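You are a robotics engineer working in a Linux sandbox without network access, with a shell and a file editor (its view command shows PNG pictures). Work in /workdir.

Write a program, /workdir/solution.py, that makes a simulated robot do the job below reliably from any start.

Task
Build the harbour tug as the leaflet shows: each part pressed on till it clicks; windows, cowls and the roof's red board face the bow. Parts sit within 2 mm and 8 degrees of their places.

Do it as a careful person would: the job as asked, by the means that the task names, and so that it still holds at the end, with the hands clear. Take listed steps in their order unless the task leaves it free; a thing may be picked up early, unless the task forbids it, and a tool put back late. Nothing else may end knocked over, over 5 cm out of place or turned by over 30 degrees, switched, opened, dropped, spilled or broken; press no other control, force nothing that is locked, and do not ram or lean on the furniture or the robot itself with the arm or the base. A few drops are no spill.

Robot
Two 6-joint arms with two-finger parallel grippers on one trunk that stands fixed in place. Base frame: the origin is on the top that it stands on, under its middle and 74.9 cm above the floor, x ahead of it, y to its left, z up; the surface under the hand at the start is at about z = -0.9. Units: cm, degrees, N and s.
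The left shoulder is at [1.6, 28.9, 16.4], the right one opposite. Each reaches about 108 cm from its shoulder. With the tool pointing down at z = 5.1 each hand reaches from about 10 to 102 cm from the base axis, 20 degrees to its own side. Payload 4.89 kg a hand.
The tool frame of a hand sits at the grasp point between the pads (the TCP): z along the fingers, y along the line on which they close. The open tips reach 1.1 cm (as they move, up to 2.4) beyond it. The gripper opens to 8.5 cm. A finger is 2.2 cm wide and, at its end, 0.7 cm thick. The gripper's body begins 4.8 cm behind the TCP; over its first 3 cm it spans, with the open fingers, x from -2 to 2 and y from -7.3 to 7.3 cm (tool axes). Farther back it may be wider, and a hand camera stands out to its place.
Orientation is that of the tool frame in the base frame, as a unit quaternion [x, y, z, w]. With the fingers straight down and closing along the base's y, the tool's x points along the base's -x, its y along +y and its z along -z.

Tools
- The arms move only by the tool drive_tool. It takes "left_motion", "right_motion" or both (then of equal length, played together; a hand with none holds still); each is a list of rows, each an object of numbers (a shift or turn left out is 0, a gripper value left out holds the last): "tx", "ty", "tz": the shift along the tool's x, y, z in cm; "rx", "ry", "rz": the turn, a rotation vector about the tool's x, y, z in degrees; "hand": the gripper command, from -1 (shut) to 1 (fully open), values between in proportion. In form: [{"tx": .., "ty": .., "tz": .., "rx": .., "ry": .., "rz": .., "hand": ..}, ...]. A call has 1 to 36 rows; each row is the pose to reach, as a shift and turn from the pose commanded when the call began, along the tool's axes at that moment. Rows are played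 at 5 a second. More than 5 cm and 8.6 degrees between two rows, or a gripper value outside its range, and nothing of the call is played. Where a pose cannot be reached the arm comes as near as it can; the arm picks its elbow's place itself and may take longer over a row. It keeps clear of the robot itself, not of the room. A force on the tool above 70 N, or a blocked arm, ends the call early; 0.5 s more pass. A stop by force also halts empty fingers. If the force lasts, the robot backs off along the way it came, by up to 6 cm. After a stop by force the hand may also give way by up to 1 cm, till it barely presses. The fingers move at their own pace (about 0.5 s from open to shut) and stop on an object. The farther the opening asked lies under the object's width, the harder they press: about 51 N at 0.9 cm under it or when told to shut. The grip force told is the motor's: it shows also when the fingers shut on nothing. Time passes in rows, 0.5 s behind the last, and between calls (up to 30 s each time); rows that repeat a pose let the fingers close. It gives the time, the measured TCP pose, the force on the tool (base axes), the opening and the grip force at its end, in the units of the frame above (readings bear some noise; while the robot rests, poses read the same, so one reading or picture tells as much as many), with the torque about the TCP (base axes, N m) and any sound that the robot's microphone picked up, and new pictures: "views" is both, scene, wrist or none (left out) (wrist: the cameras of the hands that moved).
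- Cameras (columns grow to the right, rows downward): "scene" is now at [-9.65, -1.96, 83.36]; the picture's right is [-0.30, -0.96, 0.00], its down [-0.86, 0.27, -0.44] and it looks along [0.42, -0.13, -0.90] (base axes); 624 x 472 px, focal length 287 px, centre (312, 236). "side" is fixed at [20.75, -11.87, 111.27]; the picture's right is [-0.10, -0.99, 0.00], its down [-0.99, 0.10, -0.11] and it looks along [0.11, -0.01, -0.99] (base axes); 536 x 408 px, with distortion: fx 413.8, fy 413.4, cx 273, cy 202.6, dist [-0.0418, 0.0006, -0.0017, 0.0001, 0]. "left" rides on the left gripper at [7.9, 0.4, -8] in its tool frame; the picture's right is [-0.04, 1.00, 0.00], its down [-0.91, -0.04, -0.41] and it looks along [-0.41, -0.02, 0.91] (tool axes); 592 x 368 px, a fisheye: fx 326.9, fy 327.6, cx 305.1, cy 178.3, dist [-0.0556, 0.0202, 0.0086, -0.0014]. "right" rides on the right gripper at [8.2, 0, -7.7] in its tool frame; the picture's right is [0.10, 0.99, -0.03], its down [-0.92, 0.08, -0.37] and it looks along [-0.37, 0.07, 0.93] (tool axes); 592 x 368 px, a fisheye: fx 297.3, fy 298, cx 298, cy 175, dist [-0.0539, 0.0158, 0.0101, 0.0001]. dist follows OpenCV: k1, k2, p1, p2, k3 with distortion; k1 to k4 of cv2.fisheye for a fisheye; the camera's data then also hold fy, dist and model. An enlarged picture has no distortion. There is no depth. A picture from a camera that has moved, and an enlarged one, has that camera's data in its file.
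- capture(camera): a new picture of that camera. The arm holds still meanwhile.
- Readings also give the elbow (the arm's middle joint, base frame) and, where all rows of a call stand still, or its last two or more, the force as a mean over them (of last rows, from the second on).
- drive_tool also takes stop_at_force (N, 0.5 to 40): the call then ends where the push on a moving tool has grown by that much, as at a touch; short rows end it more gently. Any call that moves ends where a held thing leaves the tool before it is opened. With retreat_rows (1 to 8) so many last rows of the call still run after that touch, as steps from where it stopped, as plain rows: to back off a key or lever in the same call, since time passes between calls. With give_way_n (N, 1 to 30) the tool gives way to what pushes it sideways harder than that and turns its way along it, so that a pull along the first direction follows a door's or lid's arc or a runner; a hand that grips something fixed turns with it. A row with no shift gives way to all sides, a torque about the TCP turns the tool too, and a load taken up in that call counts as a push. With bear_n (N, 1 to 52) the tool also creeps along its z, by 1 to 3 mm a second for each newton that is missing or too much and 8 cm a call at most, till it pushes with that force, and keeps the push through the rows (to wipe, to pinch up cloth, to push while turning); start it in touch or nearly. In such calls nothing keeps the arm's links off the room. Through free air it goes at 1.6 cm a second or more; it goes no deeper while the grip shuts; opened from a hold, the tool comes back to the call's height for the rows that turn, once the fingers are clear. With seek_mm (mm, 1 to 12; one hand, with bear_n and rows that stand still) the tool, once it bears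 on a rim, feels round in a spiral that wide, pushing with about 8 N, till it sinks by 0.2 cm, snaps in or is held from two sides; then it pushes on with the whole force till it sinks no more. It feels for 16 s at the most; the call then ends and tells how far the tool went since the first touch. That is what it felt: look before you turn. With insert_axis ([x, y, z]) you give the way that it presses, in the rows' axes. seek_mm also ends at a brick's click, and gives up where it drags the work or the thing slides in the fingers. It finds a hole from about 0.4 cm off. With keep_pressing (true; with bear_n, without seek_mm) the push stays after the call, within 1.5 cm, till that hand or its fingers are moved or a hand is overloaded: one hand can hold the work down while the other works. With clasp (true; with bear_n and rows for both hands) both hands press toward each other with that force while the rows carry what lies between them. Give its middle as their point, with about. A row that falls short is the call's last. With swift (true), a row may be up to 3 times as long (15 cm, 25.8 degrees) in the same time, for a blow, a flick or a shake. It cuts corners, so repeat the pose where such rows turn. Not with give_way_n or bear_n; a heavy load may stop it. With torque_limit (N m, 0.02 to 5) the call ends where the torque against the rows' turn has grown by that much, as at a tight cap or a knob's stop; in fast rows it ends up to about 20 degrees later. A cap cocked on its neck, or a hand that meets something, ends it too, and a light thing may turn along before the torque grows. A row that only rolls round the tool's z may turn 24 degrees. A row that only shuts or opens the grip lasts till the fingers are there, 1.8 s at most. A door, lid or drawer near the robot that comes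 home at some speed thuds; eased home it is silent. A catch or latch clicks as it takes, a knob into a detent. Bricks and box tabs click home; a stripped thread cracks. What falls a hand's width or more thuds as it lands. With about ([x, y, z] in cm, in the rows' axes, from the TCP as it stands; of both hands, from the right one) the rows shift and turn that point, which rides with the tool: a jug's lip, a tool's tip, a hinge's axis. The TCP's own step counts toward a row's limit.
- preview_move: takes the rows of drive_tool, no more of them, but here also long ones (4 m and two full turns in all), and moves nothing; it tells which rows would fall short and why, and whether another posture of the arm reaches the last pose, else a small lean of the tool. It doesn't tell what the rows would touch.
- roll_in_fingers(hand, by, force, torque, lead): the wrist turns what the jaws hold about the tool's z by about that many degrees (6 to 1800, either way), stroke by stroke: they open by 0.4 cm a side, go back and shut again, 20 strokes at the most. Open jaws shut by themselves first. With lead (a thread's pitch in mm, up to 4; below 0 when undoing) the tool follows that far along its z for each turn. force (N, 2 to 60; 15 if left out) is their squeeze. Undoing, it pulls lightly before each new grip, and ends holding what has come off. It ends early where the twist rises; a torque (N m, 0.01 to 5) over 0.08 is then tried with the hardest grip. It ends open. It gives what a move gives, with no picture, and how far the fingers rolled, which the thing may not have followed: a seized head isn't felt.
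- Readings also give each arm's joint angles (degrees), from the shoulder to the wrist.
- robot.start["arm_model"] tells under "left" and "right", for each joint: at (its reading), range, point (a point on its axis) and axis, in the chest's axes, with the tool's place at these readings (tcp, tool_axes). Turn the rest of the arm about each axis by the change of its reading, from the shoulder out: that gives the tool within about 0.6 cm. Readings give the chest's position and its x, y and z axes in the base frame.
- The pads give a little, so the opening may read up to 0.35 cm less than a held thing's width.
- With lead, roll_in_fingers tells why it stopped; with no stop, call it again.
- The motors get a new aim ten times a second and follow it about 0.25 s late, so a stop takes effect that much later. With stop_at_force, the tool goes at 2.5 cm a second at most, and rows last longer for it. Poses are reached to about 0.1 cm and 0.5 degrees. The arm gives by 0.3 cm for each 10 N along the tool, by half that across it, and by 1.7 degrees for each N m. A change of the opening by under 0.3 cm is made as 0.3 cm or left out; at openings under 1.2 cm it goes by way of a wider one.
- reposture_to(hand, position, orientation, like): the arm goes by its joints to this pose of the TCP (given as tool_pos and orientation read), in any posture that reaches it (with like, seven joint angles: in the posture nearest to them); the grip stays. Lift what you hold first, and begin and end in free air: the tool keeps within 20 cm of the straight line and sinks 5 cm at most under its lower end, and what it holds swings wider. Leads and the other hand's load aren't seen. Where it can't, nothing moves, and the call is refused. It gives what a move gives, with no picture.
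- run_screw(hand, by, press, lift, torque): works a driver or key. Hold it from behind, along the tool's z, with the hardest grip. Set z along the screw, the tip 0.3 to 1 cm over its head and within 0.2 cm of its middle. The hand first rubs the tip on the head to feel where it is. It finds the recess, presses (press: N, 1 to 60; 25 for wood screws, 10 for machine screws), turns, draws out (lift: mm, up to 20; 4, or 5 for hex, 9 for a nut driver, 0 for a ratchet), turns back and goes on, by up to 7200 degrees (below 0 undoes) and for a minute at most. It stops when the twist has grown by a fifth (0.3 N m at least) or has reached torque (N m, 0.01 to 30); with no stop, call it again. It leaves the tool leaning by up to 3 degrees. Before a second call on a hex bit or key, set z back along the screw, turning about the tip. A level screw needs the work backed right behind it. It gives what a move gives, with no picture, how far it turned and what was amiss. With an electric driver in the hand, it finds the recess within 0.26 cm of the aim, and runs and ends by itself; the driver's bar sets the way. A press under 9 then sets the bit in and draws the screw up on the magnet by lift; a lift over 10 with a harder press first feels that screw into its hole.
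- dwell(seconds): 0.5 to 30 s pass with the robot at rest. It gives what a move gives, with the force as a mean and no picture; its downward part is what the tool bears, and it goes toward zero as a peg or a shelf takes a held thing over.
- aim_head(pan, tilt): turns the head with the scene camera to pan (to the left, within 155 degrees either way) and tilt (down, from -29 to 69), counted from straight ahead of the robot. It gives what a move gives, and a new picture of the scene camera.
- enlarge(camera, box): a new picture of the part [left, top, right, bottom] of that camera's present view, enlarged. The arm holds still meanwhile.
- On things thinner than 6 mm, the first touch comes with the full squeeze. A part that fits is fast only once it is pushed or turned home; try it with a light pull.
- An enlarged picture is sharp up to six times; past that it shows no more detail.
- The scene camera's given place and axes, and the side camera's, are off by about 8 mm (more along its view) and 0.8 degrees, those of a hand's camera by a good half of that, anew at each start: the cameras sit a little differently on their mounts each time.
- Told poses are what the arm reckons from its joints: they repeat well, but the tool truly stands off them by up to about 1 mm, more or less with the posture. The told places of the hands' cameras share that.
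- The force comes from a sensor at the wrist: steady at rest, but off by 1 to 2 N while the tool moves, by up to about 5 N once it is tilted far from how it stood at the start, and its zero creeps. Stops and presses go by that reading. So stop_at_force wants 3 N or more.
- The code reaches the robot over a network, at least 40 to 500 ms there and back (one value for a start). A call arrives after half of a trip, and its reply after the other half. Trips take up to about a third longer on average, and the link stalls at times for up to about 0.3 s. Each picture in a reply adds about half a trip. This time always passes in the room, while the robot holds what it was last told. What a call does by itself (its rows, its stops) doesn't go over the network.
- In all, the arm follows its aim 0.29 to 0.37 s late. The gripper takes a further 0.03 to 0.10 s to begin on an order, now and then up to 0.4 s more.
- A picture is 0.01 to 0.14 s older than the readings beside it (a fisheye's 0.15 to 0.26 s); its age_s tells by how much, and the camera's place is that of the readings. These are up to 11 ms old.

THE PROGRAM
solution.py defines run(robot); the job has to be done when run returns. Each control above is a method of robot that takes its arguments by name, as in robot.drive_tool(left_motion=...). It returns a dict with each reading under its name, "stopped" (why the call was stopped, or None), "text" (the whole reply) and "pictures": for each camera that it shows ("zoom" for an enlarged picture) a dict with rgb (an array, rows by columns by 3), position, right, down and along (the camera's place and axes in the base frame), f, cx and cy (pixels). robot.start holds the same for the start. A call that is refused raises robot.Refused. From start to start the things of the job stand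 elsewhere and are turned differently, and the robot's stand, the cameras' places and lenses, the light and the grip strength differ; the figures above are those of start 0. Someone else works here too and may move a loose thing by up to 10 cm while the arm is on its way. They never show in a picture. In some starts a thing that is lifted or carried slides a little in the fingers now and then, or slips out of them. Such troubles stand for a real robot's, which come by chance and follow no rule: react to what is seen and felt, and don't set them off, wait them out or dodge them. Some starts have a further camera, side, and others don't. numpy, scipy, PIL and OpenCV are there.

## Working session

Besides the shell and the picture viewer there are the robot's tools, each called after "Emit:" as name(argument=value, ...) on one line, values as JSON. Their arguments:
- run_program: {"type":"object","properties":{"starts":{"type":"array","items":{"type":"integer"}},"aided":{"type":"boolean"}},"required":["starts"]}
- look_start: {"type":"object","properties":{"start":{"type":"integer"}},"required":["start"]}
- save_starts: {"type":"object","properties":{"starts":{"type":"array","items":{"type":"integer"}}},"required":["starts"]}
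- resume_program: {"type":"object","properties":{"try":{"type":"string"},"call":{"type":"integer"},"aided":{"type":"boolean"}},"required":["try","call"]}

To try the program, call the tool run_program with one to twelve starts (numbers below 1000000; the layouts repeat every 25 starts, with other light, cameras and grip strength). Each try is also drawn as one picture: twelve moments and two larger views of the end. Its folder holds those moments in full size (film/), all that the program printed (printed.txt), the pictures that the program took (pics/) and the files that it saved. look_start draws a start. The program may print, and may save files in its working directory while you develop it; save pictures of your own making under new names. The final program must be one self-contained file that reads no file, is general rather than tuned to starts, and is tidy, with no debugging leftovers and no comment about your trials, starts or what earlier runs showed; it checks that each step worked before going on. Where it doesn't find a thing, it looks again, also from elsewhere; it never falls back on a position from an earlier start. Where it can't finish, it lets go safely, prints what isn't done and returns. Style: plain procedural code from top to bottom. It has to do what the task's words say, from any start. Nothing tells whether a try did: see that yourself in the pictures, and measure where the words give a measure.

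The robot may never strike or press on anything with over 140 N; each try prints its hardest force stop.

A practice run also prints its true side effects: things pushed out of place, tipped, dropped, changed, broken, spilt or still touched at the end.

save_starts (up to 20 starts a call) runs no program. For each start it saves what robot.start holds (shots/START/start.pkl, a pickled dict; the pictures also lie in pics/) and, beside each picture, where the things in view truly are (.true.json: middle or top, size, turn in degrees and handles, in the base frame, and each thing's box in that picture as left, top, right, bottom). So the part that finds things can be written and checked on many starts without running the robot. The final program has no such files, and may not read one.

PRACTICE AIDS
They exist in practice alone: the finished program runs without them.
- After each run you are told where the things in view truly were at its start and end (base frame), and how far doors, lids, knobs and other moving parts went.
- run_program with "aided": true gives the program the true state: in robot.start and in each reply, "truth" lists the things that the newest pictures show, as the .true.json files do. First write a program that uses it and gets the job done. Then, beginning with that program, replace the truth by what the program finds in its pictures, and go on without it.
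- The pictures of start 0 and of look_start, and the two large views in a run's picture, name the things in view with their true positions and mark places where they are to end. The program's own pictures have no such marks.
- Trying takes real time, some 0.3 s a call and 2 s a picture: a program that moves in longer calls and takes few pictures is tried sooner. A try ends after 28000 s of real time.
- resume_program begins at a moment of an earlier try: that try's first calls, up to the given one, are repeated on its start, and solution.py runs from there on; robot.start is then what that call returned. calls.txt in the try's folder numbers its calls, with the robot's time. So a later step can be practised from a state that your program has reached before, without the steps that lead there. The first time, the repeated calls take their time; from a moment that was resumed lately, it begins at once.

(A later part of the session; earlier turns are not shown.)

```bash
cd /workdir && cat src/n_work.py
```

```text
# ---------------------------------------------------------------- handling the parts

ON_PEG = .38
PRESS_FORCES = (15, 20, 25, 30, 35, 41, 51)
PRESS_ASIDE = {'deckhouse': -1.18, 'cowl': -.9}
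PROBES = np.array(list(product(np.linspace(-.5, .5, 41), np.linspace(-.35, .35, 29), [0])))


def approach(hand, goal, slow):
    """Moves straight to a pose, the last stretch slowly, and tells whether nothing was touched on the way."""
    way = tool(hand)[:3, 3] - goal[:3, 3]
    near = shift(min(slow, norm(way)) * unit(way)) @ goal
    return drive(hand, [*line(tool(hand), near, .45), *line(near, goal, .12), goal], stop_at_force=4)


def bear_down(hand, newtons, anchor):
    """Pushes straight down with a force. Under load the arm gives outward; this keeps the tool over an anchor pose."""
    outward = unit((anchor[:3, 3] - (BASE_X, SIDE[hand] * BASE_Y, 0)) * (1, 1, 0))
    give = .0052 * spot(turn(Z, SIDE[hand] * 16), outward)
    for _ in range(3):
        back = .7 * (anchor - tool(hand))[:3, 3] * (1, 1, 0) - give * (newtons - force(hand)[2])
        drive(hand, shift(np.outer((.5, 1, 1), back)) @ tool(hand), bear_n=float(np.clip(newtons, 1, 52)),
              insert_axis=(-tool(hand)[2, :3]).tolist())
        if force(hand)[2] > .85 * newtons - 1.5:
            break


def sight_boat(view, cover):
    """The hull's pose as a close picture shows it, and the support for it."""
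    return fit_edges(world.peg_model, world.hull, [view], (.12, .12, .04, 1e-4, 1e-4, .003), (.35, .13),
                     hand_cover(view) + cover + [(world.body_model, world.hull)])


def loose_part(kind, T):
    return Record(kind=kind, pose=T, middle=spot(T, world.kit[kind].middle), belief=1, merit=0, checked=False)


def let_go(slant=1):
    """Opens the fingers a little and draws back. The part is then loose where it was held."""
    held, T = world.held, tool(world.held.hand)
    part = loose_part(held.kind, T @ held.pose)
    world.held = None
    world.loose.append(part)
    drive(held.hand, [T], max(held.width, opening(held.hand)) + RELEASE_PLAY)
    slide(held.hand, backed(T, slant, held.depth), .6)
    return part


def take_hold(part, plan):
    """Takes a last look at a part from just above, and grasps it. Gives the tool's pose there, and that from which it came."""
    hand, model = plan.hand, world.kit[part.kind]
    height = plan.depth if plan.slant else HOVER
    use(hand)
    travel(hand, joints_for(hand, backed(plan.source @ plan.grasp, plan.slant, height)), plan.width + plan.play)
    view = photograph(hand, part.middle, model.radius + 1)
    seen, support = fit_edges(model, part.pose, [view], (.15, .15, .04, .01, .01, .03), (.4, .2, .12),
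                              hand_cover(view) + boat_cover() + box_cover(PLATES))
    if 0 < support < .42 or apart(spot(seen, model.middle), part.middle) > .6:
        raise Trouble(f'the {part.kind} is no longer where it was')
    source = seen @ inv(part.pose) @ plan.source
    goal = source @ plan.grasp
    has_touched = not approach(hand, goal, .8)
    if not is_at(hand, goal, .27):
        slide(hand, backed(goal, plan.slant, height))
        raise Trouble(f'something is in the way of grasping the {part.kind}')
    if has_touched:
        slide(hand, shift(.1 * Z) @ tool(hand))
    drive(hand, [tool(hand)] * 2, 0)
    off = (inv(tool(hand)) @ goal)[:3, 3] * (1, 0, 1)
    world.held = Record(hand=hand, kind=part.kind, pose=shift(off) @ inv(plan.grasp), width=plan.width, depth=plan.depth, source=source)
    forget(part)
    if not EMPTY < opening(hand) < plan.width + .9:
        let_go(plan.slant)
        raise Trouble(f'the fingers did not close on the {part.kind}')
    return goal, backed(goal, plan.slant, height)


def pick_up(part, plan, is_seated=False):
    """Grasps a part and lifts it; off its seat, only with a light pull."""
    hand = plan.hand
    world.tried += [(hand, plan.source @ plan.grasp), (hand, plan.target @ plan.grasp)]
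    goal, above = take_hold(part, plan)
    if is_seated and not any(slide(hand, shift(Z) @ goal, .08, stop_at_force=3) for _ in range(2)):
        slide(hand, goal, .1)
        let_go()
        raise Fast(f'the {part.kind} holds on its peg')
    if not slide(hand, above, .6):
        raise Trouble(f'the {part.kind} could not be lifted')


def carry_to(places):
    """Takes the held part to just above that one of the places where it can best be let go, and gives that place."""
    held = world.held
    grasp = Record(pose=inv(held.pose), width=held.width, depth=held.depth)
    costs = stance_costs(held.hand, held.kind, shift(.15 * Z) @ places, grasp, RELEASE_PLAY, [0, 1], obstacles())
    if not np.isfinite(costs.min()):
        raise NoWay(f'the {held.kind} cannot be set down there as it is held')
    place = places[costs.argmin()]
    travel(held.hand, joints_for(held.hand, shift(HOVER * Z) @ place @ grasp.pose))
    return place


def lay_down(place):
    """Lowers the held part until something touches, and lets it go."""
    hand, goal = world.held.hand, place @ inv(world.held.pose)
    travel(hand, joints_for(hand, shift(HOVER * Z) @ goal))
    corners = carry(place, world.kit[world.held.kind].corners)
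    drop = (corners[:, 2] - floor_height(corners)).min()
    approach(hand, shift(-(drop + .2) * Z) @ goal, 1.2)
    slide(hand, shift(.08 * Z) @ tool(hand))
    let_go()


def check_grip(view):
    """Corrects where the held part is believed to sit between the fingers."""
    held, model = world.held, world.kit[world.held.kind]
    own, fingers = Record(**{**vars(view), 'pose': inv(view.tool) @ view.pose}), box_cover(finger_boxes(view.opening, view.opening))
    kept, support = fit_edges(model, held.pose, [own], (.05, .02, .05, .01, .02, .01), (.2, .1), fingers)
    slid, slid_support = fit_edges(model, held.pose, [own], (.4, .02, .4, .01, .15, .01), (.9, .5, .2, .1), fingers)
    if abs(opening(held.hand) + .1 - held.width) > .25 or max(support, slid_support) < .4:
        raise Trouble(f'the {held.kind} does not sit well between the fingers')
    if slid_support > max(support + .15, .55):
        held.pose = slid
    else:
        middle = spot(held.pose, model.middle)
        across = unit(np.cross(Y, middle - own.pose[:3, 3]))
        held.pose = shift(across * (across @ (spot(kept, model.middle) - middle))) @ held.pose


def aim_at(seat, home):
    """Takes the held part over its seat, looks at both, and gives the pose in which the part is home."""
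    hand, radius = world.held.hand, max(world.kit[seat.kind].radius + 3, 7)
    travel(hand, joints_for(hand, shift(HOVER * Z) @ home @ inv(world.held.pose)))
    for has_tracked in (False, True):
        view = photograph(hand, home[:3, 3] + (HOVER / 2 + .5) * Z, radius)
        check_grip(view)
        hull, support = sight_boat(view, [])
        seen = hull @ inv(world.hull) @ home
        is_near = norm((seen - home)[:3, 3]) < .3
        if support > .45 and is_near or has_tracked:
            return seen if support > .6 and is_near else home
        track_hull(hand)
        home = carry_to(seat_poses(seat))


def touch_down(hand, goal, start):
    """Lowers the held part from a height over its goal till it bears, and gives the tool's place there."""
    over = [shift(height * Z) @ goal for height in np.arange(PEG + .35, start + .01, .45)[::-1]]
    lift = shift(max(over[0][2, 3] - tool(hand)[2, 3], 0) * Z) @ tool(hand)
    if drive(hand, [lift, lift, *over, over[-1]], stop_at_force=8):
        unloaded = force(hand)[2]
        if not drive(hand, shift(np.outer(np.arange(PEG + .35, -.4, -.1), Z)) @ goal, stop_at_force=4):
            bear_down(hand, unloaded + 5, tool(hand))
        place = tool(hand)[:3, 3]
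        if force(hand)[2] > unloaded + 2.5:
            bear_down(hand, unloaded + 1.5, tool(hand))
        if place[2] > goal[2, 3] - .3:
            return place
    slide(hand, shift(HOVER * Z) @ goal, .6)
    raise Trouble(f'the peg for the {world.held.kind} is not where it seemed to be')


def next_probe(offsets, misses):
    """The offset that most likely finds the peg, given the misses so far. A lower miss was on the peg's chamfer."""
    odds = 1 / (1 + np.square(PROBES / (.2, .14, 1)).sum(1)) ** 3
    top = np.median(misses[:, 2].tolist() + [PEG + .06])
    for miss in misses:
        near = np.exp(-(apart(offsets, miss) / .11) ** 4)
        odds *= 1.02 - near if miss[2] > top - .06 else .04 + np.exp(-np.square(apart(offsets, miss) / .05 - 2))
    return offsets[((cdist(offsets, offsets) < .06) @ odds).argmax()]


def set_on_peg(home):
    """Lowers the held part onto its peg. Where it lands on top of the peg, it is lifted and tried a little to the side."""
    hand, goal, tries = world.held.hand, home @ inv(world.held.pose), np.zeros((0, 3))
    closing = unit(goal[:3, 1] * (1, 1, 0))
    offsets = PROBES @ np.array([np.cross(closing, Z), closing, Z])
    while len(tries) < 22:
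        place = touch_down(hand, shift(next_probe(offsets, tries)) @ goal, PEG + .35 if len(tries) else HOVER)
        tries = np.vstack([tries, place - goal[:3, 3]])
        lowest = tries[tries[:, 2].argmin()]
        if lowest[2] < max(ON_PEG, min(tries[:, 2].max() - .28, PEG)):
            if lowest[2] < tries[-1, 2]:
                touch_down(hand, shift(lowest * (1, 1, 0)) @ goal, PEG + .35)
            return
    slide(hand, shift(HOVER * Z) @ goal, .6)
    raise Trouble(f'the {world.held.kind} did not go on its peg')


def hover_to_press(seat, first_hand, part):
    """Brings the shut finger tips over the part on a seat. Gives the hand, and its pose when they touch the part at home."""
    model, aside = world.kit[seat.kind], PRESS_ASIDE.get(seat.kind, 0) * world.scale * X
    top = aside + model.skin[np.abs(model.skin - aside)[:, :2].max(1) < 1, 2].max() * Z
    step = 180 if seat.kind in PRESS_ASIDE else 90 if KIT[seat.kind][2] else 30
    T = world.hull @ seat.pose @ shift(top + tip_reach(0) * Z) @ turn(Z, np.arange(0, 360, step)) @ DOWN
    load, fixed, stances = hand_boxes(0, 0), np.concatenate([obstacles(part), world.hull @ seat.pose @ part_boxes(seat.kind)]), []
    for hand in SIDE:
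        gaps = np.min([clearance(hand, joints_for(hand, shift(up * Z) @ T), load, fixed, .4) for up in (.4, 2.5, HOVER)], 0)
        costs = np.abs(joints_for(hand, T) - joints(hand)).max(1) / 100 - 10 * gaps + 2 * (hand != first_hand)
        stances += [(cost, hand, U) for cost, U in zip(costs[gaps > .1], T[gaps > .1])]
    if not stances:
        raise NoWay(f'the {seat.kind} cannot be reached from above')
    _, hand, T = min(stances, key=lambda stance: stance[0])
    use(hand)
    travel(hand, joints_for(hand, shift(3 * Z) @ T), 0)
    return hand, T


def push_till_click(hand, limit):
    """Pushes down harder and harder, up to a limit, till a click is heard. Gives the last force."""
    anchor, clicks = tool(hand), world.clicks
    for newtons in PRESS_FORCES:
        bear_down(hand, newtons, anchor)
        if world.clicks > clicks or newtons >= limit:
            break
    bear_down(hand, 4, anchor)
    return newtons


def press_home(seat, hand, limit, part=None):
    """Feels whether a part stands on its peg and, if so, presses on it. Gives the height at which it then stands over its seat."""
    model = world.kit[seat.kind]
    for has_tracked in (False, True):
        hand, T = hover_to_press(seat, hand, part)
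        standing = shift(.15 * Z) @ world.hull @ seat.pose
        view = photograph(hand, spot(standing, model.middle), model.radius + 3)
        hull, support = sight_boat(view, [] if seat.filled else [(model, standing)])
        moved = (hull @ inv(world.hull) @ standing - standing)[:3, 3] * (1, 1, 0)
        if support > .5 and norm(moved) < .15 or has_tracked:
            break
        track_hull(hand)
    if not approach(hand, shift(-.45 * Z) @ T, 1.4):
        bear_down(hand, 4, tool(hand))
        if tool(hand)[2, 3] - T[2, 3] < ON_PEG + .08:
            seat.newtons = push_till_click(hand, limit)
    height = tool(hand)[2, 3] - T[2, 3]
    slide(hand, shift(HOVER * Z) @ T)
    return height


def push_in_grip(seat, limit):
    """Grasps a fitted part and pushes it down."""
    part, clicks, seat.filled = loose_part(seat.kind, world.hull @ seat.pose), world.clicks, False
    world.loose.append(part)
    try:
        plan = plan_hold(part)
        take_hold(part, plan)
        if world.clicks == clicks:
            push_till_click(plan.hand, limit)
        part = let_go()
    finally:
        forget(part)
        seat.filled = True


def push_again(seat, hand, limit):
    """Pushes on a fitted part itself, since a push through the parts on top of it seldom makes it click."""
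    try:
        seat.filled = bool(abs(press_home(seat, hand, limit)) < .35)
    except NoWay:
        push_in_grip(seat, limit)
    model_boat()


def clicks_owed():
    """How many more clicks it takes for all the fitted parts to be fast."""
    return world.pops + sum(seat.filled for seat in world.seats) - world.clicks


def mend(latest, hand):
    """After a fitted part was heard to come loose, pushes on one part after the other till it clicks.

    A push on the latest part can lever loose those under it, so they come first. Each gets about the force that it
    took before; if that does not do, all the force. A part that is gone from its seat has to be fitted anew.
    """
    stack, clicks = [latest], world.clicks
    while stack[0].base:
        stack.insert(0, stack[0].base)
    others = [seat for seat in world.seats if seat.filled and all(seat is not other for other in stack)]
    for extra, seat in product((5, 50), stack + sorted(others, key=lambda seat: norm(seat.pose - latest.pose))):
        try:
            push_again(seat, hand, seat.newtons + extra)
        except Trouble as trouble:
            print(f'Going on: {trouble}.')
        if world.clicks > clicks or not seat.filled:
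            return
    world.missing_clicks += clicks_owed()
    world.clicks += clicks_owed()


def recover():
    """After a mishap, looks for what was dropped, or lays down what is still held."""
    held, dropped, world.dropped = world.held, world.dropped, None
    if dropped:
        T, world.hints = tool(dropped.hand), []
        slide(dropped.hand, shift(2 * Z) @ T)
        scan(T[:3, 3] * (1, 1, 0))
    if not held:
        return
    model = world.kit[held.kind]
    base = np.r_[spot(held.source, model.middle)[:2], carry(held.source, model.corners)[:, 2].min() - 1]
    places = [shift(point) @ turn(Z, yaw) @ shift(-base) @ held.source
              for point in free_spots(held.kind, base, None) for yaw in range(0, 360, 30)]
    lay_down(carry_to(np.array(places)))


def relay(part, seat):
    """Lays a part down in a better place and way. If need be, the arm beside it makes room for the other one."""
    near = nearer_hand(part.middle)
    plan = plan_detour(part, seat, False) or plan_detour(part, seat, True)
    is_cramped = not plan
    if is_cramped:
        park(near, part.middle)
        plan = plan_detour(part, seat, False) or plan_detour(part, seat, True)
    if plan:
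        pick_up(part, plan)
        lay_down(plan.target)
    if is_cramped:
        park(near)
    if not plan:
        world.daring += .7
        raise (Trouble if world.daring < 2.5 else GiveUp)(f'there is no way to grasp the {seat.kind}')


def fill(seat):
    """Fits a part to a seat. One that cannot be taken there in one grasp is first laid down in a better way."""
    presses, clicks, is_in_doubt = 0, world.clicks, False
    world.tried, world.daring = [], 0
    for _ in range(16):
        try:
            recover()
            if is_in_doubt:
                scan(spot(world.hull, seat.pose[:3, 3]))
            part, is_in_doubt = locate(seat), False
            hand, is_seated = nearer_hand(part.middle), is_on_seat(part, seat)
            if presses > 1 or not is_seated:
                plan, presses = plan_fitting(part, seat), 0
                if not plan:
                    relay(part, seat)
                    continue
                pick_up(part, plan, is_seated)
                clicks = world.clicks
                set_on_peg(aim_at(seat, plan.target))
                part, hand = let_go(), plan.hand
            presses += 1
            if abs(press_home(seat, hand, 0 if world.clicks > clicks else PRESS_FORCES[-1], part)) > .35 or world.clicks <= clicks:
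                raise Trouble(f'the {seat.kind} has not clicked home')
            forget(part)
            seat.filled = True
            model_boat()
            return hand
        except Fast:
            world.clicks = max(world.clicks, clicks + 1)
        except Trouble as trouble:
            print(f'Trying again: {trouble}.')
            is_in_doubt = world.held is not None
    raise GiveUp(f'the {seat.kind} could not be fitted')


# ---------------------------------------------------------------- the job

def start_up(robot):
    """Finds the hull, from it the bench, and the true places of the cameras. Till then, the arms keep well away from all."""
    vars(world).update(robot=robot, reading=robot.start, clicks=0, pops=0, missing_clicks=0, daring=0, held=None, dropped=None, loose=[], hints=[],
                       seats=[], rest={}, trail={hand: [] for hand in SIDE}, grey={}, tints=dict(TINTS), scale=.98, hull=shift((32, 0, 4)) @ turn(Z, -90))
    world.mount = {hand: inv(tool(hand)) @ camera_pose(robot.start['pictures'][hand]) for hand in SIDE}
    world.mount_error = {hand: np.eye(4) for hand in SIDE}
    world.room = {'bench': shift((30, 0, 4)) @ bench_boxes(12), 'clutter': box([(0, -70, -2)], [(70, 70, 9)]),
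                  'leaflet': leaflet_boxes(np.array([49., 40, 0]), np.array([49., -42, 0]))}
    model_boat()
    draw_back()
    world.hull = find_hull('left')
    place_bench()
    for hand in SIDE:
        park(hand)
    calibrate()
    place_bench()
    build_kit()
    world.seats = list_seats()


def place_bench():
    bench = world.bench = shift(world.hull[:3, 3]) @ turn(Z, np.degrees(np.arctan(world.hull[1, 1] / world.hull[0, 1])))
    world.room.update(bench=bench @ bench_boxes(0), clutter=bench @ box([(-30, 42, -5)], [(40, 80, 4)]),
                      leaflet=bench @ leaflet_boxes(np.array([20., 28, -5]), np.array([20., -29, -5])))


def build():
    """Fills the seats in the leaflet's order, and sees to it after each that all the parts are still fast."""
    for _ in range(2 * len(world.seats)):
        seat = next((seat for seat in world.seats if not seat.filled), None)
        if not seat:
            return
        hand = fill(seat)
        for _ in range(6):
            if clicks_owed() > 0:
                mend(seat, hand)
    raise GiveUp('the parts keep coming off')


def run(robot):
    try:
        start_up(robot)
        survey(0)
        build()
        print('All parts are on, but one that came loose has not clicked home again.' if world.missing_clicks + clicks_owed() > 0 else 'The tug is built.')
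    except (GiveUp, Trouble, robot.Refused) as reason:
        missing = [seat.kind for seat in world.seats if not seat.filled]
        print(f'Not finished: {reason}. Not fitted: {", ".join(missing) or "all parts"}.')
    for step in (recover, lambda: use('left'), lambda: use('right')):
        try:
            step()
        except (Trouble, robot.Refused) as reason:
            print(f'The hands could not be cleared: {reason}.')
```

```bash
cd /workdir && cat src/h_move.py src/m_grasp.py
```

```text
# ---------------------------------------------------------------- moving

class Trouble(Exception):
    """A step did not go as planned."""


class NoWay(Trouble):
    """The arm cannot get there, and has not moved."""


class Fast(Trouble):
    """A part does not come off its peg with a light pull."""


class GiveUp(Exception):
    """The job cannot be finished."""


def tool(hand):
    return pose(Rotation.from_quat(world.reading[hand + '_orientation']).as_matrix(), world.reading[hand + '_tool_pos'])


def joints(hand):
    return np.delete(world.reading[hand + '_joint angles'], 2)


def opening(hand):
    return float(np.clip(world.reading[hand + '_width'], 0, FULL_OPENING))


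def force(hand):
    return np.array(world.reading[hand + '_force'])


def load_boxes(hand, width=None):
    """The hand, on its way to an opening, with what it holds."""
    boxes = hand_boxes(*sorted((opening(hand), opening(hand) if width is None else width)))
    if world.held and world.held.hand == hand:
        boxes = np.concatenate([boxes, world.held.pose @ part_boxes(world.held.kind)])
    return boxes


def rows_for(start, path):
    """Rows of drive_tool for tool poses, with turns that run on smoothly past half a circle."""
    steps = inv(start) @ path
    turns = rotation_vector(steps)
    for last, vector in zip(turns, turns[1:]):
        vector -= 360 * unit(vector) * (norm(vector - last) > 180)
    return [dict(zip(('tx', 'ty', 'tz', 'rx', 'ry', 'rz'), row)) for row in np.c_[steps[:, :3, 3], turns].tolist()]


def drive(hand, path, width=None, **options):
    """Plays tool poses, one a row, and tells whether all of them were played."""
    start, path = tool(hand), np.array(path)
    while len(path):
        turns = np.maximum.accumulate(norm(rotation_vector(inv(start) @ path), axis=1))
        rows = rows_for(start, path[turns < 150][:36])
        if width is not None:
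            rows[0]['hand'] = float(np.clip(2 * width / FULL_OPENING - 1, -1, 1))
        world.reading = world.robot.drive_tool(**{hand + '_motion': rows}, **options)
        heard = ' '.join(line for line in world.reading['text'].splitlines() if line.startswith('heard'))
        world.clicks += heard.count('snap') + heard.count('click')
        world.pops += heard.count('pop')
        if world.held and opening(world.held.hand) < EMPTY:
            world.dropped, world.held = world.held, None
            raise Trouble(f'the {world.dropped.kind} slipped out of the fingers')
        if world.reading['stopped']:
            return False
        start, path = path[len(rows) - 1], path[len(rows):]
    return True


def line(A, B, step):
    """Poses along the straight way from A to B."""
    vector, way = rotation_vector(inv(A) @ B), B[:3, 3] - A[:3, 3]
    share = np.linspace(0, 1, int(max(norm(way) / step, norm(vector) / 6)) + 2)[1:]
    return shift(share[:, None] * way) @ A @ turn(unit(vector), share * norm(vector))


def slide(hand, goal, step=1., **options):
    """Moves straight to a pose and lets the arm settle there."""
    return drive(hand, [*line(tool(hand), goal, step), goal], **options)


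def is_at(hand, goal, tolerance):
    return norm(tool(hand)[:3, 3] - goal[:3, 3]) < tolerance and norm(rotation_vector(inv(goal) @ tool(hand))) < 3


def leg(hand, a, b):
    """Joint angles along the way from a to b, with the tool about a cm from one to the next."""
    T = tool_at(hand, np.linspace(a, b, 9))
    length = norm(np.diff(T[:, :3, 3], axis=0), axis=1).sum() + np.abs(b - a).max() / 5
    return np.linspace(a, b, int(length / 1.3) + 3)


def find_routes(hand, goal, load, fixed):
    """Yields chains of postures between which the arm can go straight in its joints.

    The plain ones come first; then trees are grown from both ends, and back along the way that the arm came, till they
    meet. The farther from the ends, the more room is kept.
    """
    ends = np.array([joints(hand), goal])
    end_gaps = clearance(hand, ends, load, fixed)
    if end_gaps[1] < -.2:
        return
    T = tool_at(hand, ends)

    def is_free(q, room):
        U = tool_at(hand, q)
        away = cdist(U[:, :3, 3], T[:, :3, 3])
        needed = np.minimum((np.minimum(.6 * end_gaps, end_gaps) - .1 + .06 * room * away).min(1), room)
        return (clearance(hand, q, load, fixed) >= needed) & ((norm(joints_for(hand, U) - q, axis=1) < 1) | (away[:, 0] < 2))

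    def is_open(route, room):
        q = np.vstack([leg(hand, a, b) for a, b in zip(route, route[1:])])
        return bool(is_free(q[::5], room).all() and is_free(q, room).all())

    lifted = [joints_for(hand, shift(height * Z) @ T) for height in (3, 6, 10, 15)]
    for between in [[]] + [[lifted[i][0], lifted[j][1]] for i, j in sorted(product(range(4), repeat=2), key=sum)]:
        route = [ends[0]] + [q for q in between if np.isfinite(q[0])] + [ends[1]]
        if is_open(route, 2):
            yield route
            break
    trees = [[[ends[0]]], [[ends[1]]]]
    for q in world.trail[hand][:-9:-1]:
        if is_open([trees[0][-1][-1], q], 1):
            trees[0].append(trees[0][-1] + [q])
    for step, room in enumerate(np.linspace(2, -.5, 500).clip(.6)):
        tree, mates = trees[step % 2], trees[1 - step % 2]
        around = ends[0] + RANDOM.random((5, 6)) * (ends[1] - ends[0]) if step % 4 < 2 else tree[RANDOM.integers(len(tree))][-1]
        aims = around + RANDOM.normal(0, min(9 + step / 8, 25), (5, 6))
        aim = aims[np.abs(tool_at(hand, aims)[:, 2, 3] - min(T[:, 2, 3].max() + 3, 30)).argmin()]
        branch = min(tree, key=lambda branch: norm(branch[-1] - aim))
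        q = leg(hand, branch[-1], aim)
        count = is_free(q, room).cumprod().sum()
        if count > 2:
            tree.append(branch + [q[count * 3 // 4]])
            mate = min(mates, key=lambda branch: norm(branch[-1] - tree[-1][-1]))
            if is_open([tree[-1][-1], mate[-1]], room):
                route = (tree[-1] + mate[::-1])[::(-1) ** step]
                for k in range(len(route) - 2, 0, -1):
                    if is_open([route[k - 1], route[k + 1]], room):
                        del route[k]
                yield route


def choose_route(hand, goal, load, fixed):
    """A route to a posture. Where it passes near the robot's own body, the robot is asked whether it can follow it."""
    for route in islice(find_routes(hand, goal, load, fixed), 4):
        frames = link_frames(hand, np.vstack([leg(hand, a, b) for a, b in zip(route, route[1:])]))
        rows = rows_for(tool(hand), frames[np.linspace(1, len(frames) - 1, 20).astype(int), 4])
        if self_gaps(hand, frames, load, 3).min() > 2.5 or 'short' not in world.robot.preview_move(**{hand + '_motion': rows})['text']:
            return route
    raise NoWay('the arm has no free way')


def travel(hand, goal, width=None):
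    """Takes the arm through free air to a posture, slowing down at corners and near things.

    The fingers go to a width on the way or, if it is tight at an end, where there is room for it.
    """
    load, fixed, path = load_boxes(hand, width), obstacles(), []
    here, there = clearance(hand, np.array([joints(hand), goal]), load, fixed)
    if width is not None and min(here, there) < .3:
        if here < max(there, .05):
            travel(hand, goal if there > .05 else world.rest[hand])
        drive(hand, [tool(hand)], width)
        return travel(hand, goal)
    route = choose_route(hand, goal, load, fixed)
    world.trail[hand] += route[1:]
    for a, b in zip(route, route[1:]):
        q = leg(hand, a, b)
        T = tool_at(hand, q)
        steps = inv(T[:-1]) @ T[1:]
        rows = np.maximum(norm(steps[:, :3, 3], axis=1) / 4.2, norm(rotation_vector(steps), axis=1) / 7.5)
        from_end = np.minimum(rows.cumsum(), rows[::-1].cumsum()[::-1])
        pace = np.minimum(.3 + .5 * from_end, .3 + .3 * clearance(hand, q[1:], load, fixed)).clip(.3, 1)
        rows = np.r_[0, (rows / pace).cumsum()]
        share = np.interp(np.linspace(0, rows[-1], int(rows[-1]) + 2)[1:], rows, np.linspace(0, 1, len(q)))
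        path += list(tool_at(hand, a + share[:, None] * (b - a)))
    if not (drive(hand, path + path[-1:], width) and is_at(hand, path[-1], 1)):
        raise Trouble('the arm was stopped on its way')


def use(hand):
    """Sends the other arm to its resting place."""
    other = OTHER[hand]
    if np.abs(joints(other) - world.rest[other]).max() > 2:
        travel(other, world.rest[other])


def draw_back():
    """Brings both hands from wherever they are to just ahead of their own shoulders."""
    for hand in SIDE:
        x, y, _ = tool(hand)[:3, 3]
        slide(hand, shift(min(36 - x, 0) * X) @ tool(hand), 3)
    for hand in SIDE:
        slide(hand, shift((35, SIDE[hand] * 30, 30)) @ DOWN, 3)
        world.rest[hand] = joints(hand)


def park(hand, shun=None):
    """Moves an arm to rest where it least hinders the other one's work at a point or, if none is given, around the hull."""
    m, other = SIDE[hand], OTHER[hand]
    use(hand)
    places = np.array(list(product(range(18, 46, 3), range(20, 56, 2), [32] if shun is None else (32, 44, 56)))) * (1, m, 1)
    q = joints_for(hand, shift(places) @ DOWN)
    free = clearance(hand, q, hand_boxes(0, FULL_OPENING), obstacles(), 4) > 3
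    ground = np.array(list(product((15, 30, 45), (0, m * 15), [5])) if shun is None else [shun])
    work = joints_for(other, shift(np.vstack([ground, ground + 15 * Z])) @ DOWN)
    work = work[np.isfinite(work[:, 0])]
    if free.any() and len(work):
        air = ball_middles(other, link_frames(other, work)).reshape(-1, 3)
        own = np.concatenate([ball_middles(hand, link_frames(hand, q[free]))[:, 4:], places[free, None] + 5 * CORNERS + 5 * Z], 1)
        crowding = [np.log(np.exp(-cdist(points, air) / 5).sum()) for points in own]
        goal = q[free][(crowding + .02 * places[free, 2]).argmin()]
        travel(hand, goal)
        world.rest[hand] = goal


# ---------------------------------------------------------------- choosing grasps
# A grasp is the tool's pose in the part's frame.

HOVER, RELEASE_PLAY, DEAD_END = 4.5, .6, 30


def grip_faces(model, count, axis):
    """Per width at which the jaws can close along an axis, the points at which they touch the part."""
    faces = {}
    for number in np.argsort(-model.bounds[:count, 1, axis]):
        (colour, corners), planes = model.solids[number], np.split(model.planes, model.first_plane[1:])[number]
        corners = corners[corners[:, axis] > corners[:, axis].max() - .005]
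        low, high = corners.min(0), corners.max(0)
        points = np.array(list(product(*(np.linspace(a, b, int(min((b - a) / .07, 24)) + 1) for a, b in zip(low, high)))))
        points = points[(points @ planes[:, :3].T + planes[:, 3]).max(1) < .008]
        span = high[axis] * (1 if axis == 2 else 2)
        if (colour != 'peg' or axis == 2) and np.ptp(points, axis=0).max() > .3 and .54 < span < 6.6:
            width = next((w for w in faces if w - span < .12), span)
            faces[width] = np.vstack([faces.get(width, points[:0]), points])
    return faces


@lru_cache(maxsize=1)
def grasps_for(kind):
    """All grasps that hold a part well, with their widths, their costs, and how far the open hand has to draw back."""
    model, found = world.kit[kind], []
    for axis in (1, 0, 2) if KIT[kind][2] else (1, 2):
        for (width, contact), pitch in product(grip_faces(model, len(KIT[kind][0]), axis).items(), np.arange(0, 360, 7.5)):
            frame = (turn(Z, 90), np.eye(4), shift(width / 2 * Z) @ turn(X, 90))[axis] @ turn(Y, pitch)
            (u, _, v), (su, sy, sv) = carry(inv(frame), contact).T, carry(inv(frame), model.skin).T
            sides = (u.max() + u.min()) / 2 + np.linspace(-1, 1, 15) * (np.ptp(u) / 2 + .8)
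            tips = np.arange(v.min() + .3, v.max() + 1.6, .08)
            aside, behind = np.abs(u - sides[:, None]), tips[:, None] - v
            hold = 0
            for margin in (.45, .05, .22):
                across, along = aside < PAD_HALF - margin, (behind > margin) & (behind < PAD_LENGTH - 1)
                n, mu, mv, square = ((across * w) @ along.T for w in (1., u, v, u * u + v * v))
                mu, mv, square = np.array([mu, mv, square]) / np.maximum(n, 1)
                hold += (n > 1) * (.3 + np.sqrt(np.clip(square - mu * mu - mv * mv, 0, .5))) / 3
            aside, behind, wide = np.abs(su - sides[:, None]), tips[:, None] - sv, np.abs(sy) > width / 2 + .05
            blocked = sum(np.float32((aside < a) & which) @ np.float32(behind > b).T for a, b, which in
                          ((PAD_HALF + .12, -.12, wide), (2.3, PAD_LENGTH - .4, wide), (2.6, 6.6, True), (11, 9, True)))
            i, j = np.nonzero((n > 2) & (blocked == 0))
            G = frame @ shift(np.c_[sides[i], 0 * i, tips[j] - tip_reach(width)])
            lever = apart(carry(frame, np.c_[mu[i, j], 0 * i, mv[i, j]]), 0)
            cost = -3 * hold[i, j] + .3 * lever + .25 * np.abs(mu[i, j] - sides[i]) + .03 * (tips[j] - v.min())
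            cost += .03 * width + 2 * (width < 1.12) + 2 * (axis == 2)
            found += [(G @ turn(Z, flip), 0 * cost + width, cost, np.minimum(tips[j] - sv.min(), HOVER) + .7) for flip in (0, 180)]
    return Record(**dict(zip(('pose', 'width', 'cost', 'depth'), map(np.concatenate, zip(*found)))))


def like_poses(kind, T):
    """The poses in which a part looks and fits just as it does in this one."""
    symmetry = KIT[kind][2]
    if symmetry:
        return T @ turn(Z, np.arange(0, 360, 360 / symmetry))
    rolls = np.arange(0, 360, 15) if abs(T[2, 2]) > .85 else np.array([0, -10, 10, -22, 22])
    return T @ turn(Z, np.degrees(np.arctan2(T[2, 1], T[2, 0])) + rolls)


def tip_drop(up, width):
    """How far the lowest corner of the fingers lies under the grasp point; up is given in the tool's axes."""
    return PAD_HALF * np.abs(up[..., 0]) + (width / 2 + .78) * np.abs(up[..., 1]) - tip_reach(width) * up[..., 2]


def lean_costs(kind, places, floors):
    """For each place and each grasp, the cost of the hand's lean; endless where it would go through the floor."""
    grasps = grasps_for(kind)
    up = np.einsum('vi,nij->vnj', np.float32(places[:, 2]), np.float32(grasps.pose))
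    clear = (up[..., 3] - tip_drop(up, np.float32(grasps.width)) > np.reshape(floors, (-1, 1)) + .07) & (up[..., 2] < -.15)
    clear &= up[..., 3] + 10.4 * up[..., 0] - 7 * up[..., 2] > world.board[2, 3]
    return np.where(clear, 2 * np.square(1 + up[..., 2]) + .8 * np.abs(up[..., 0]) + 2 * np.abs(up[..., 1]), np.inf)


def backed(T, slant, distance):
    """A tool pose drawn back: straight up without slant, along the tool with a slant of 1."""
    return shift(np.asarray(distance)[..., None] * unit((1 - slant) * Z - slant * T[..., :3, 2])) @ T


def stance_costs(hand, kind, places, grasps, play, slants, fixed):
    """The cost of holding a part at each place with the grasp given for it, coming and going at the given slants."""
    T = places @ grasps.pose
    widths, depths = np.broadcast_to(grasps.width, len(T)), np.broadcast_to(grasps.depth, len(T))
    q = joints_for(hand, T)
    limits = np.minimum(q - JOINT_RANGE[:, 0], JOINT_RANGE[:, 1] - q).min(1)
    costs = np.maximum(1 - limits / 15, 0) + ((q[:, 4] - 90) / 75) ** 4 + np.maximum(1 - q[:, 2] / 50, 0)
    costs += sum(1.5 * np.exp(-np.square((T - U) / (.5, .5, .5, 3)).sum((1, 2))) for other, U in world.tried if other == hand)
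    costs = np.where(limits > 2, costs, np.inf)
    ways = [T] + [backed(T, slant, share * (depths if slant else HOVER)) for share in (1, .3) for slant in slants]
    room = .7 if places[0, 2, 3] > world.hull[2, 3] - .5 else .35
    for width, way in product(np.unique(widths), ways):
        k = np.flatnonzero((widths == width) & np.isfinite(costs))
        if len(k):
            along = joints_for(hand, way[k])
            load = np.concatenate([finger_boxes(width, width + play), grown(PALM, .3)])
            gaps = clearance(hand, along, load, fixed, room)
            own = box_gaps(inv(places[k]) @ way[k], finger_boxes(width + play, width + play), part_boxes(kind), .1)
            free = (gaps > .06) & (own > .05) & (np.abs(along - q[k]).max(1) < 30)
            costs[k] += np.where(free, 2 * np.square(room - gaps), np.inf)
    return costs


def try_stances(hand, kind, places, costs, play, slants, fixed, count):
    """Adds the stance's cost to a choice of the cheaper pairs of place and grasp, and rules out all the others."""
    place, grasp = np.nonzero(np.isfinite(costs))
    rank = np.argsort(np.argsort(costs[place, grasp]))
    k = np.argsort((rank + 30) * RANDOM.random(len(rank)))[:4 * count]
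    tried = np.full_like(costs, np.inf)
    if len(k):
        k = k[np.isfinite(joints_for(hand, places[place[k]] @ grasps_for(kind).pose[grasp[k]])[:, 0])][:count]
    if len(k):
        place, grasp = place[k], grasp[k]
        chosen = Record(**{name: values[grasp] for name, values in vars(grasps_for(kind)).items()})
        tried[place, grasp] = costs[place, grasp] + stance_costs(hand, kind, places[place], chosen, play, slants, fixed)
    return tried


def plan_transfer(part, targets, floor, target_costs=0, askew=False):
    """The best way to take a loose part to one of the target poses in one grasp, if there is any.

    With askew, the jaws need not be square to the part, and turn it as they close.
    """
    kind, grasps, fixed = part.kind, grasps_for(part.kind), obstacles(part)
    sources = like_poses(kind, part.pose)[:1 if KIT[kind][2] else None]
    rounds = (1.2, 0, 600), (.55, 0, 2000), (.55, .75, 2000)
    if askew:
        leans = [turn(turn(Z, bearing)[:3, 0], 13) for bearing in range(0, 360, 60)] + [np.eye(4)]
        sources = shift(part.middle) @ np.concatenate(turn(Z, [[0], [-20], [20]]) @ np.array(leans)) @ shift(-part.middle) @ sources[0]
        rounds = (1.8, 0, 2500), (1.8, .75, 2500)
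    taking = lean_costs(kind, sources, carry(part.pose, world.kit[kind].corners)[:, 2].min())
    putting = lean_costs(kind, targets, floor) + np.float32(np.reshape(target_costs, (-1, 1)))
    least = putting.min(0)
    taking += grasps.cost + least
    putting -= np.where(np.isfinite(least), least, 0)
    for play, slant, count in rounds:
        plans = []
        for hand in SIDE:
            take = try_stances(hand, kind, sources, taking, play, [slant], fixed, count)
            put = try_stances(hand, kind, targets, putting + take.min(0), RELEASE_PLAY, [0, 1], fixed, count)
            target, k = np.unravel_index(put.argmin(), put.shape)
            if np.isfinite(put.min()):
                plans.append(Record(hand=hand, source=sources[take[:, k].argmin()], target=targets[target], play=play, slant=slant,
                                    grasp=grasps.pose[k], width=grasps.width[k], depth=grasps.depth[k],
                                    cost=put.min() + .03 * max(5 - SIDE[hand] * part.middle[1], 0)))
        if plans:
            return min(plans, key=lambda plan: plan.cost)
    return None


def seat_poses(seat):
    return like_poses(seat.kind, world.hull @ seat.pose)


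def plan_fitting(part, seat):
    return plan_transfer(part, seat_poses(seat), (world.hull @ seat.pose)[2, 3])


def plan_hold(part):
    """The best way to grasp a part where it stands, coming along the fingers."""
    grasps, sources, plans = grasps_for(part.kind), like_poses(part.kind, part.pose), []
    taking = lean_costs(part.kind, sources, part.pose[2, 3]) + grasps.cost
    for hand in SIDE:
        costs = try_stances(hand, part.kind, sources, taking, RELEASE_PLAY, [1], obstacles(part), 4000)
        source, k = np.unravel_index(costs.argmin(), costs.shape)
        plans.append(Record(hand=hand, source=sources[source], play=RELEASE_PLAY, slant=1,
                            grasp=grasps.pose[k], width=grasps.width[k], depth=grasps.depth[k], cost=costs.min()))
    if all(np.isinf(plan.cost) for plan in plans):
        raise NoWay(f'the {part.kind} cannot be grasped')
    return min(plans, key=lambda plan: plan.cost)


def free_spots(kind, near, without):
    """Level places with room around them, the best first."""
    spots = carry(world.bench, np.array(list(product(range(-16, 20, 2), range(-40, 41, 2), [0.]))))
    ring = carry(turn(Z, np.arange(0, 360, 45)), (world.kit[kind].radius + 1) * X[None])
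    floors = floor_height((spots + ring).reshape(-1, 3)).reshape(8, -1)
    spots[:, 2] = floors[0]
    fixed = obstacles(without)
    fixed = fixed[(carry(fixed, CORNERS)[..., 2].max(1) > carry(world.board, CORNERS)[:, 2].max() + .05)]
    room = point_gaps(spots + .5 * Z, np.concatenate([fixed, PLATES, TRUNK])).min(1) - world.kit[kind].radius
    merit = np.where((np.ptp(floors, axis=0) < .01) & (room > 1), np.minimum(room, 7) - .05 * apart(spots, near), -np.inf)
    best = []
    while len(best) < 4 and np.isfinite(merit.max()):
        best.append(spots[merit.argmax()])
        merit[apart(spots, best[-1]) < 12] = -np.inf
    return best


def onward_costs(part, places, floor, seat):
    """For each place, the cost of taking the part from there to its seat."""
    kind, fixed, targets = part.kind, obstacles(part), seat_poses(seat)
    taking = lean_costs(kind, places[:1], floor) + grasps_for(kind).cost
    putting = lean_costs(kind, targets, (world.hull @ seat.pose)[2, 3]) + np.float32(taking)
    costs = []
    for hand in SIDE:
        put = try_stances(hand, kind, targets, putting, RELEASE_PLAY, [0, 1], fixed, 300).min(0)
        costs.append(try_stances(hand, kind, places, np.tile(put, (len(places), 1)), 1.2, [0], fixed, 300).min(1))
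    return np.min(costs, axis=0)


def plan_detour(part, seat, askew):
    """A way to lay a part down elsewhere, so that it can be grasped anew for its seat."""
    model, plans, yaws = world.kit[part.kind], [], turn(Z, np.arange(0, 360, 45))
    rests = [like_poses(part.kind, rest)[0] for rest in model.rests if rest[2, 2] > -.5]
    bottom = np.r_[part.middle[:2], carry(part.pose, model.corners)[:, 2].min()]
    rests.append(shift(Z - bottom) @ like_poses(part.kind, part.pose)[0])
    doubts = .5 * spot(np.array(rests), model.middle)[:, 2:]
    doubts[-1] += 3
    for point in free_spots(part.kind, part.middle, part):
        places = shift(point) @ yaws @ np.array(rests)[:, None]
        costs = np.minimum([onward_costs(part, turns, point[2], seat) for turns in places], DEAD_END) + doubts
        plans += filter(None, [plan_transfer(part, shift(.15 * Z) @ np.concatenate(places), point[2], costs, askew)])
        if plans and plans[-1].cost < DEAD_END / 2:
            break
    return min(plans, key=lambda plan: plan.cost, default=None)


def list_seats():
    """The leaflet's places in the hull's frame, in the order of building."""
    seats, bases = [], {'hull': None}
    for kind, base, offset in sum(LEAFLET, []):
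        under = bases[base].pose if bases[base] else np.eye(4)
        seats.append(Record(kind=kind, pose=under @ shift(np.multiply(offset, world.scale)), base=bases[base], filled=False))
        bases[kind] = seats[-1]
    return seats
```

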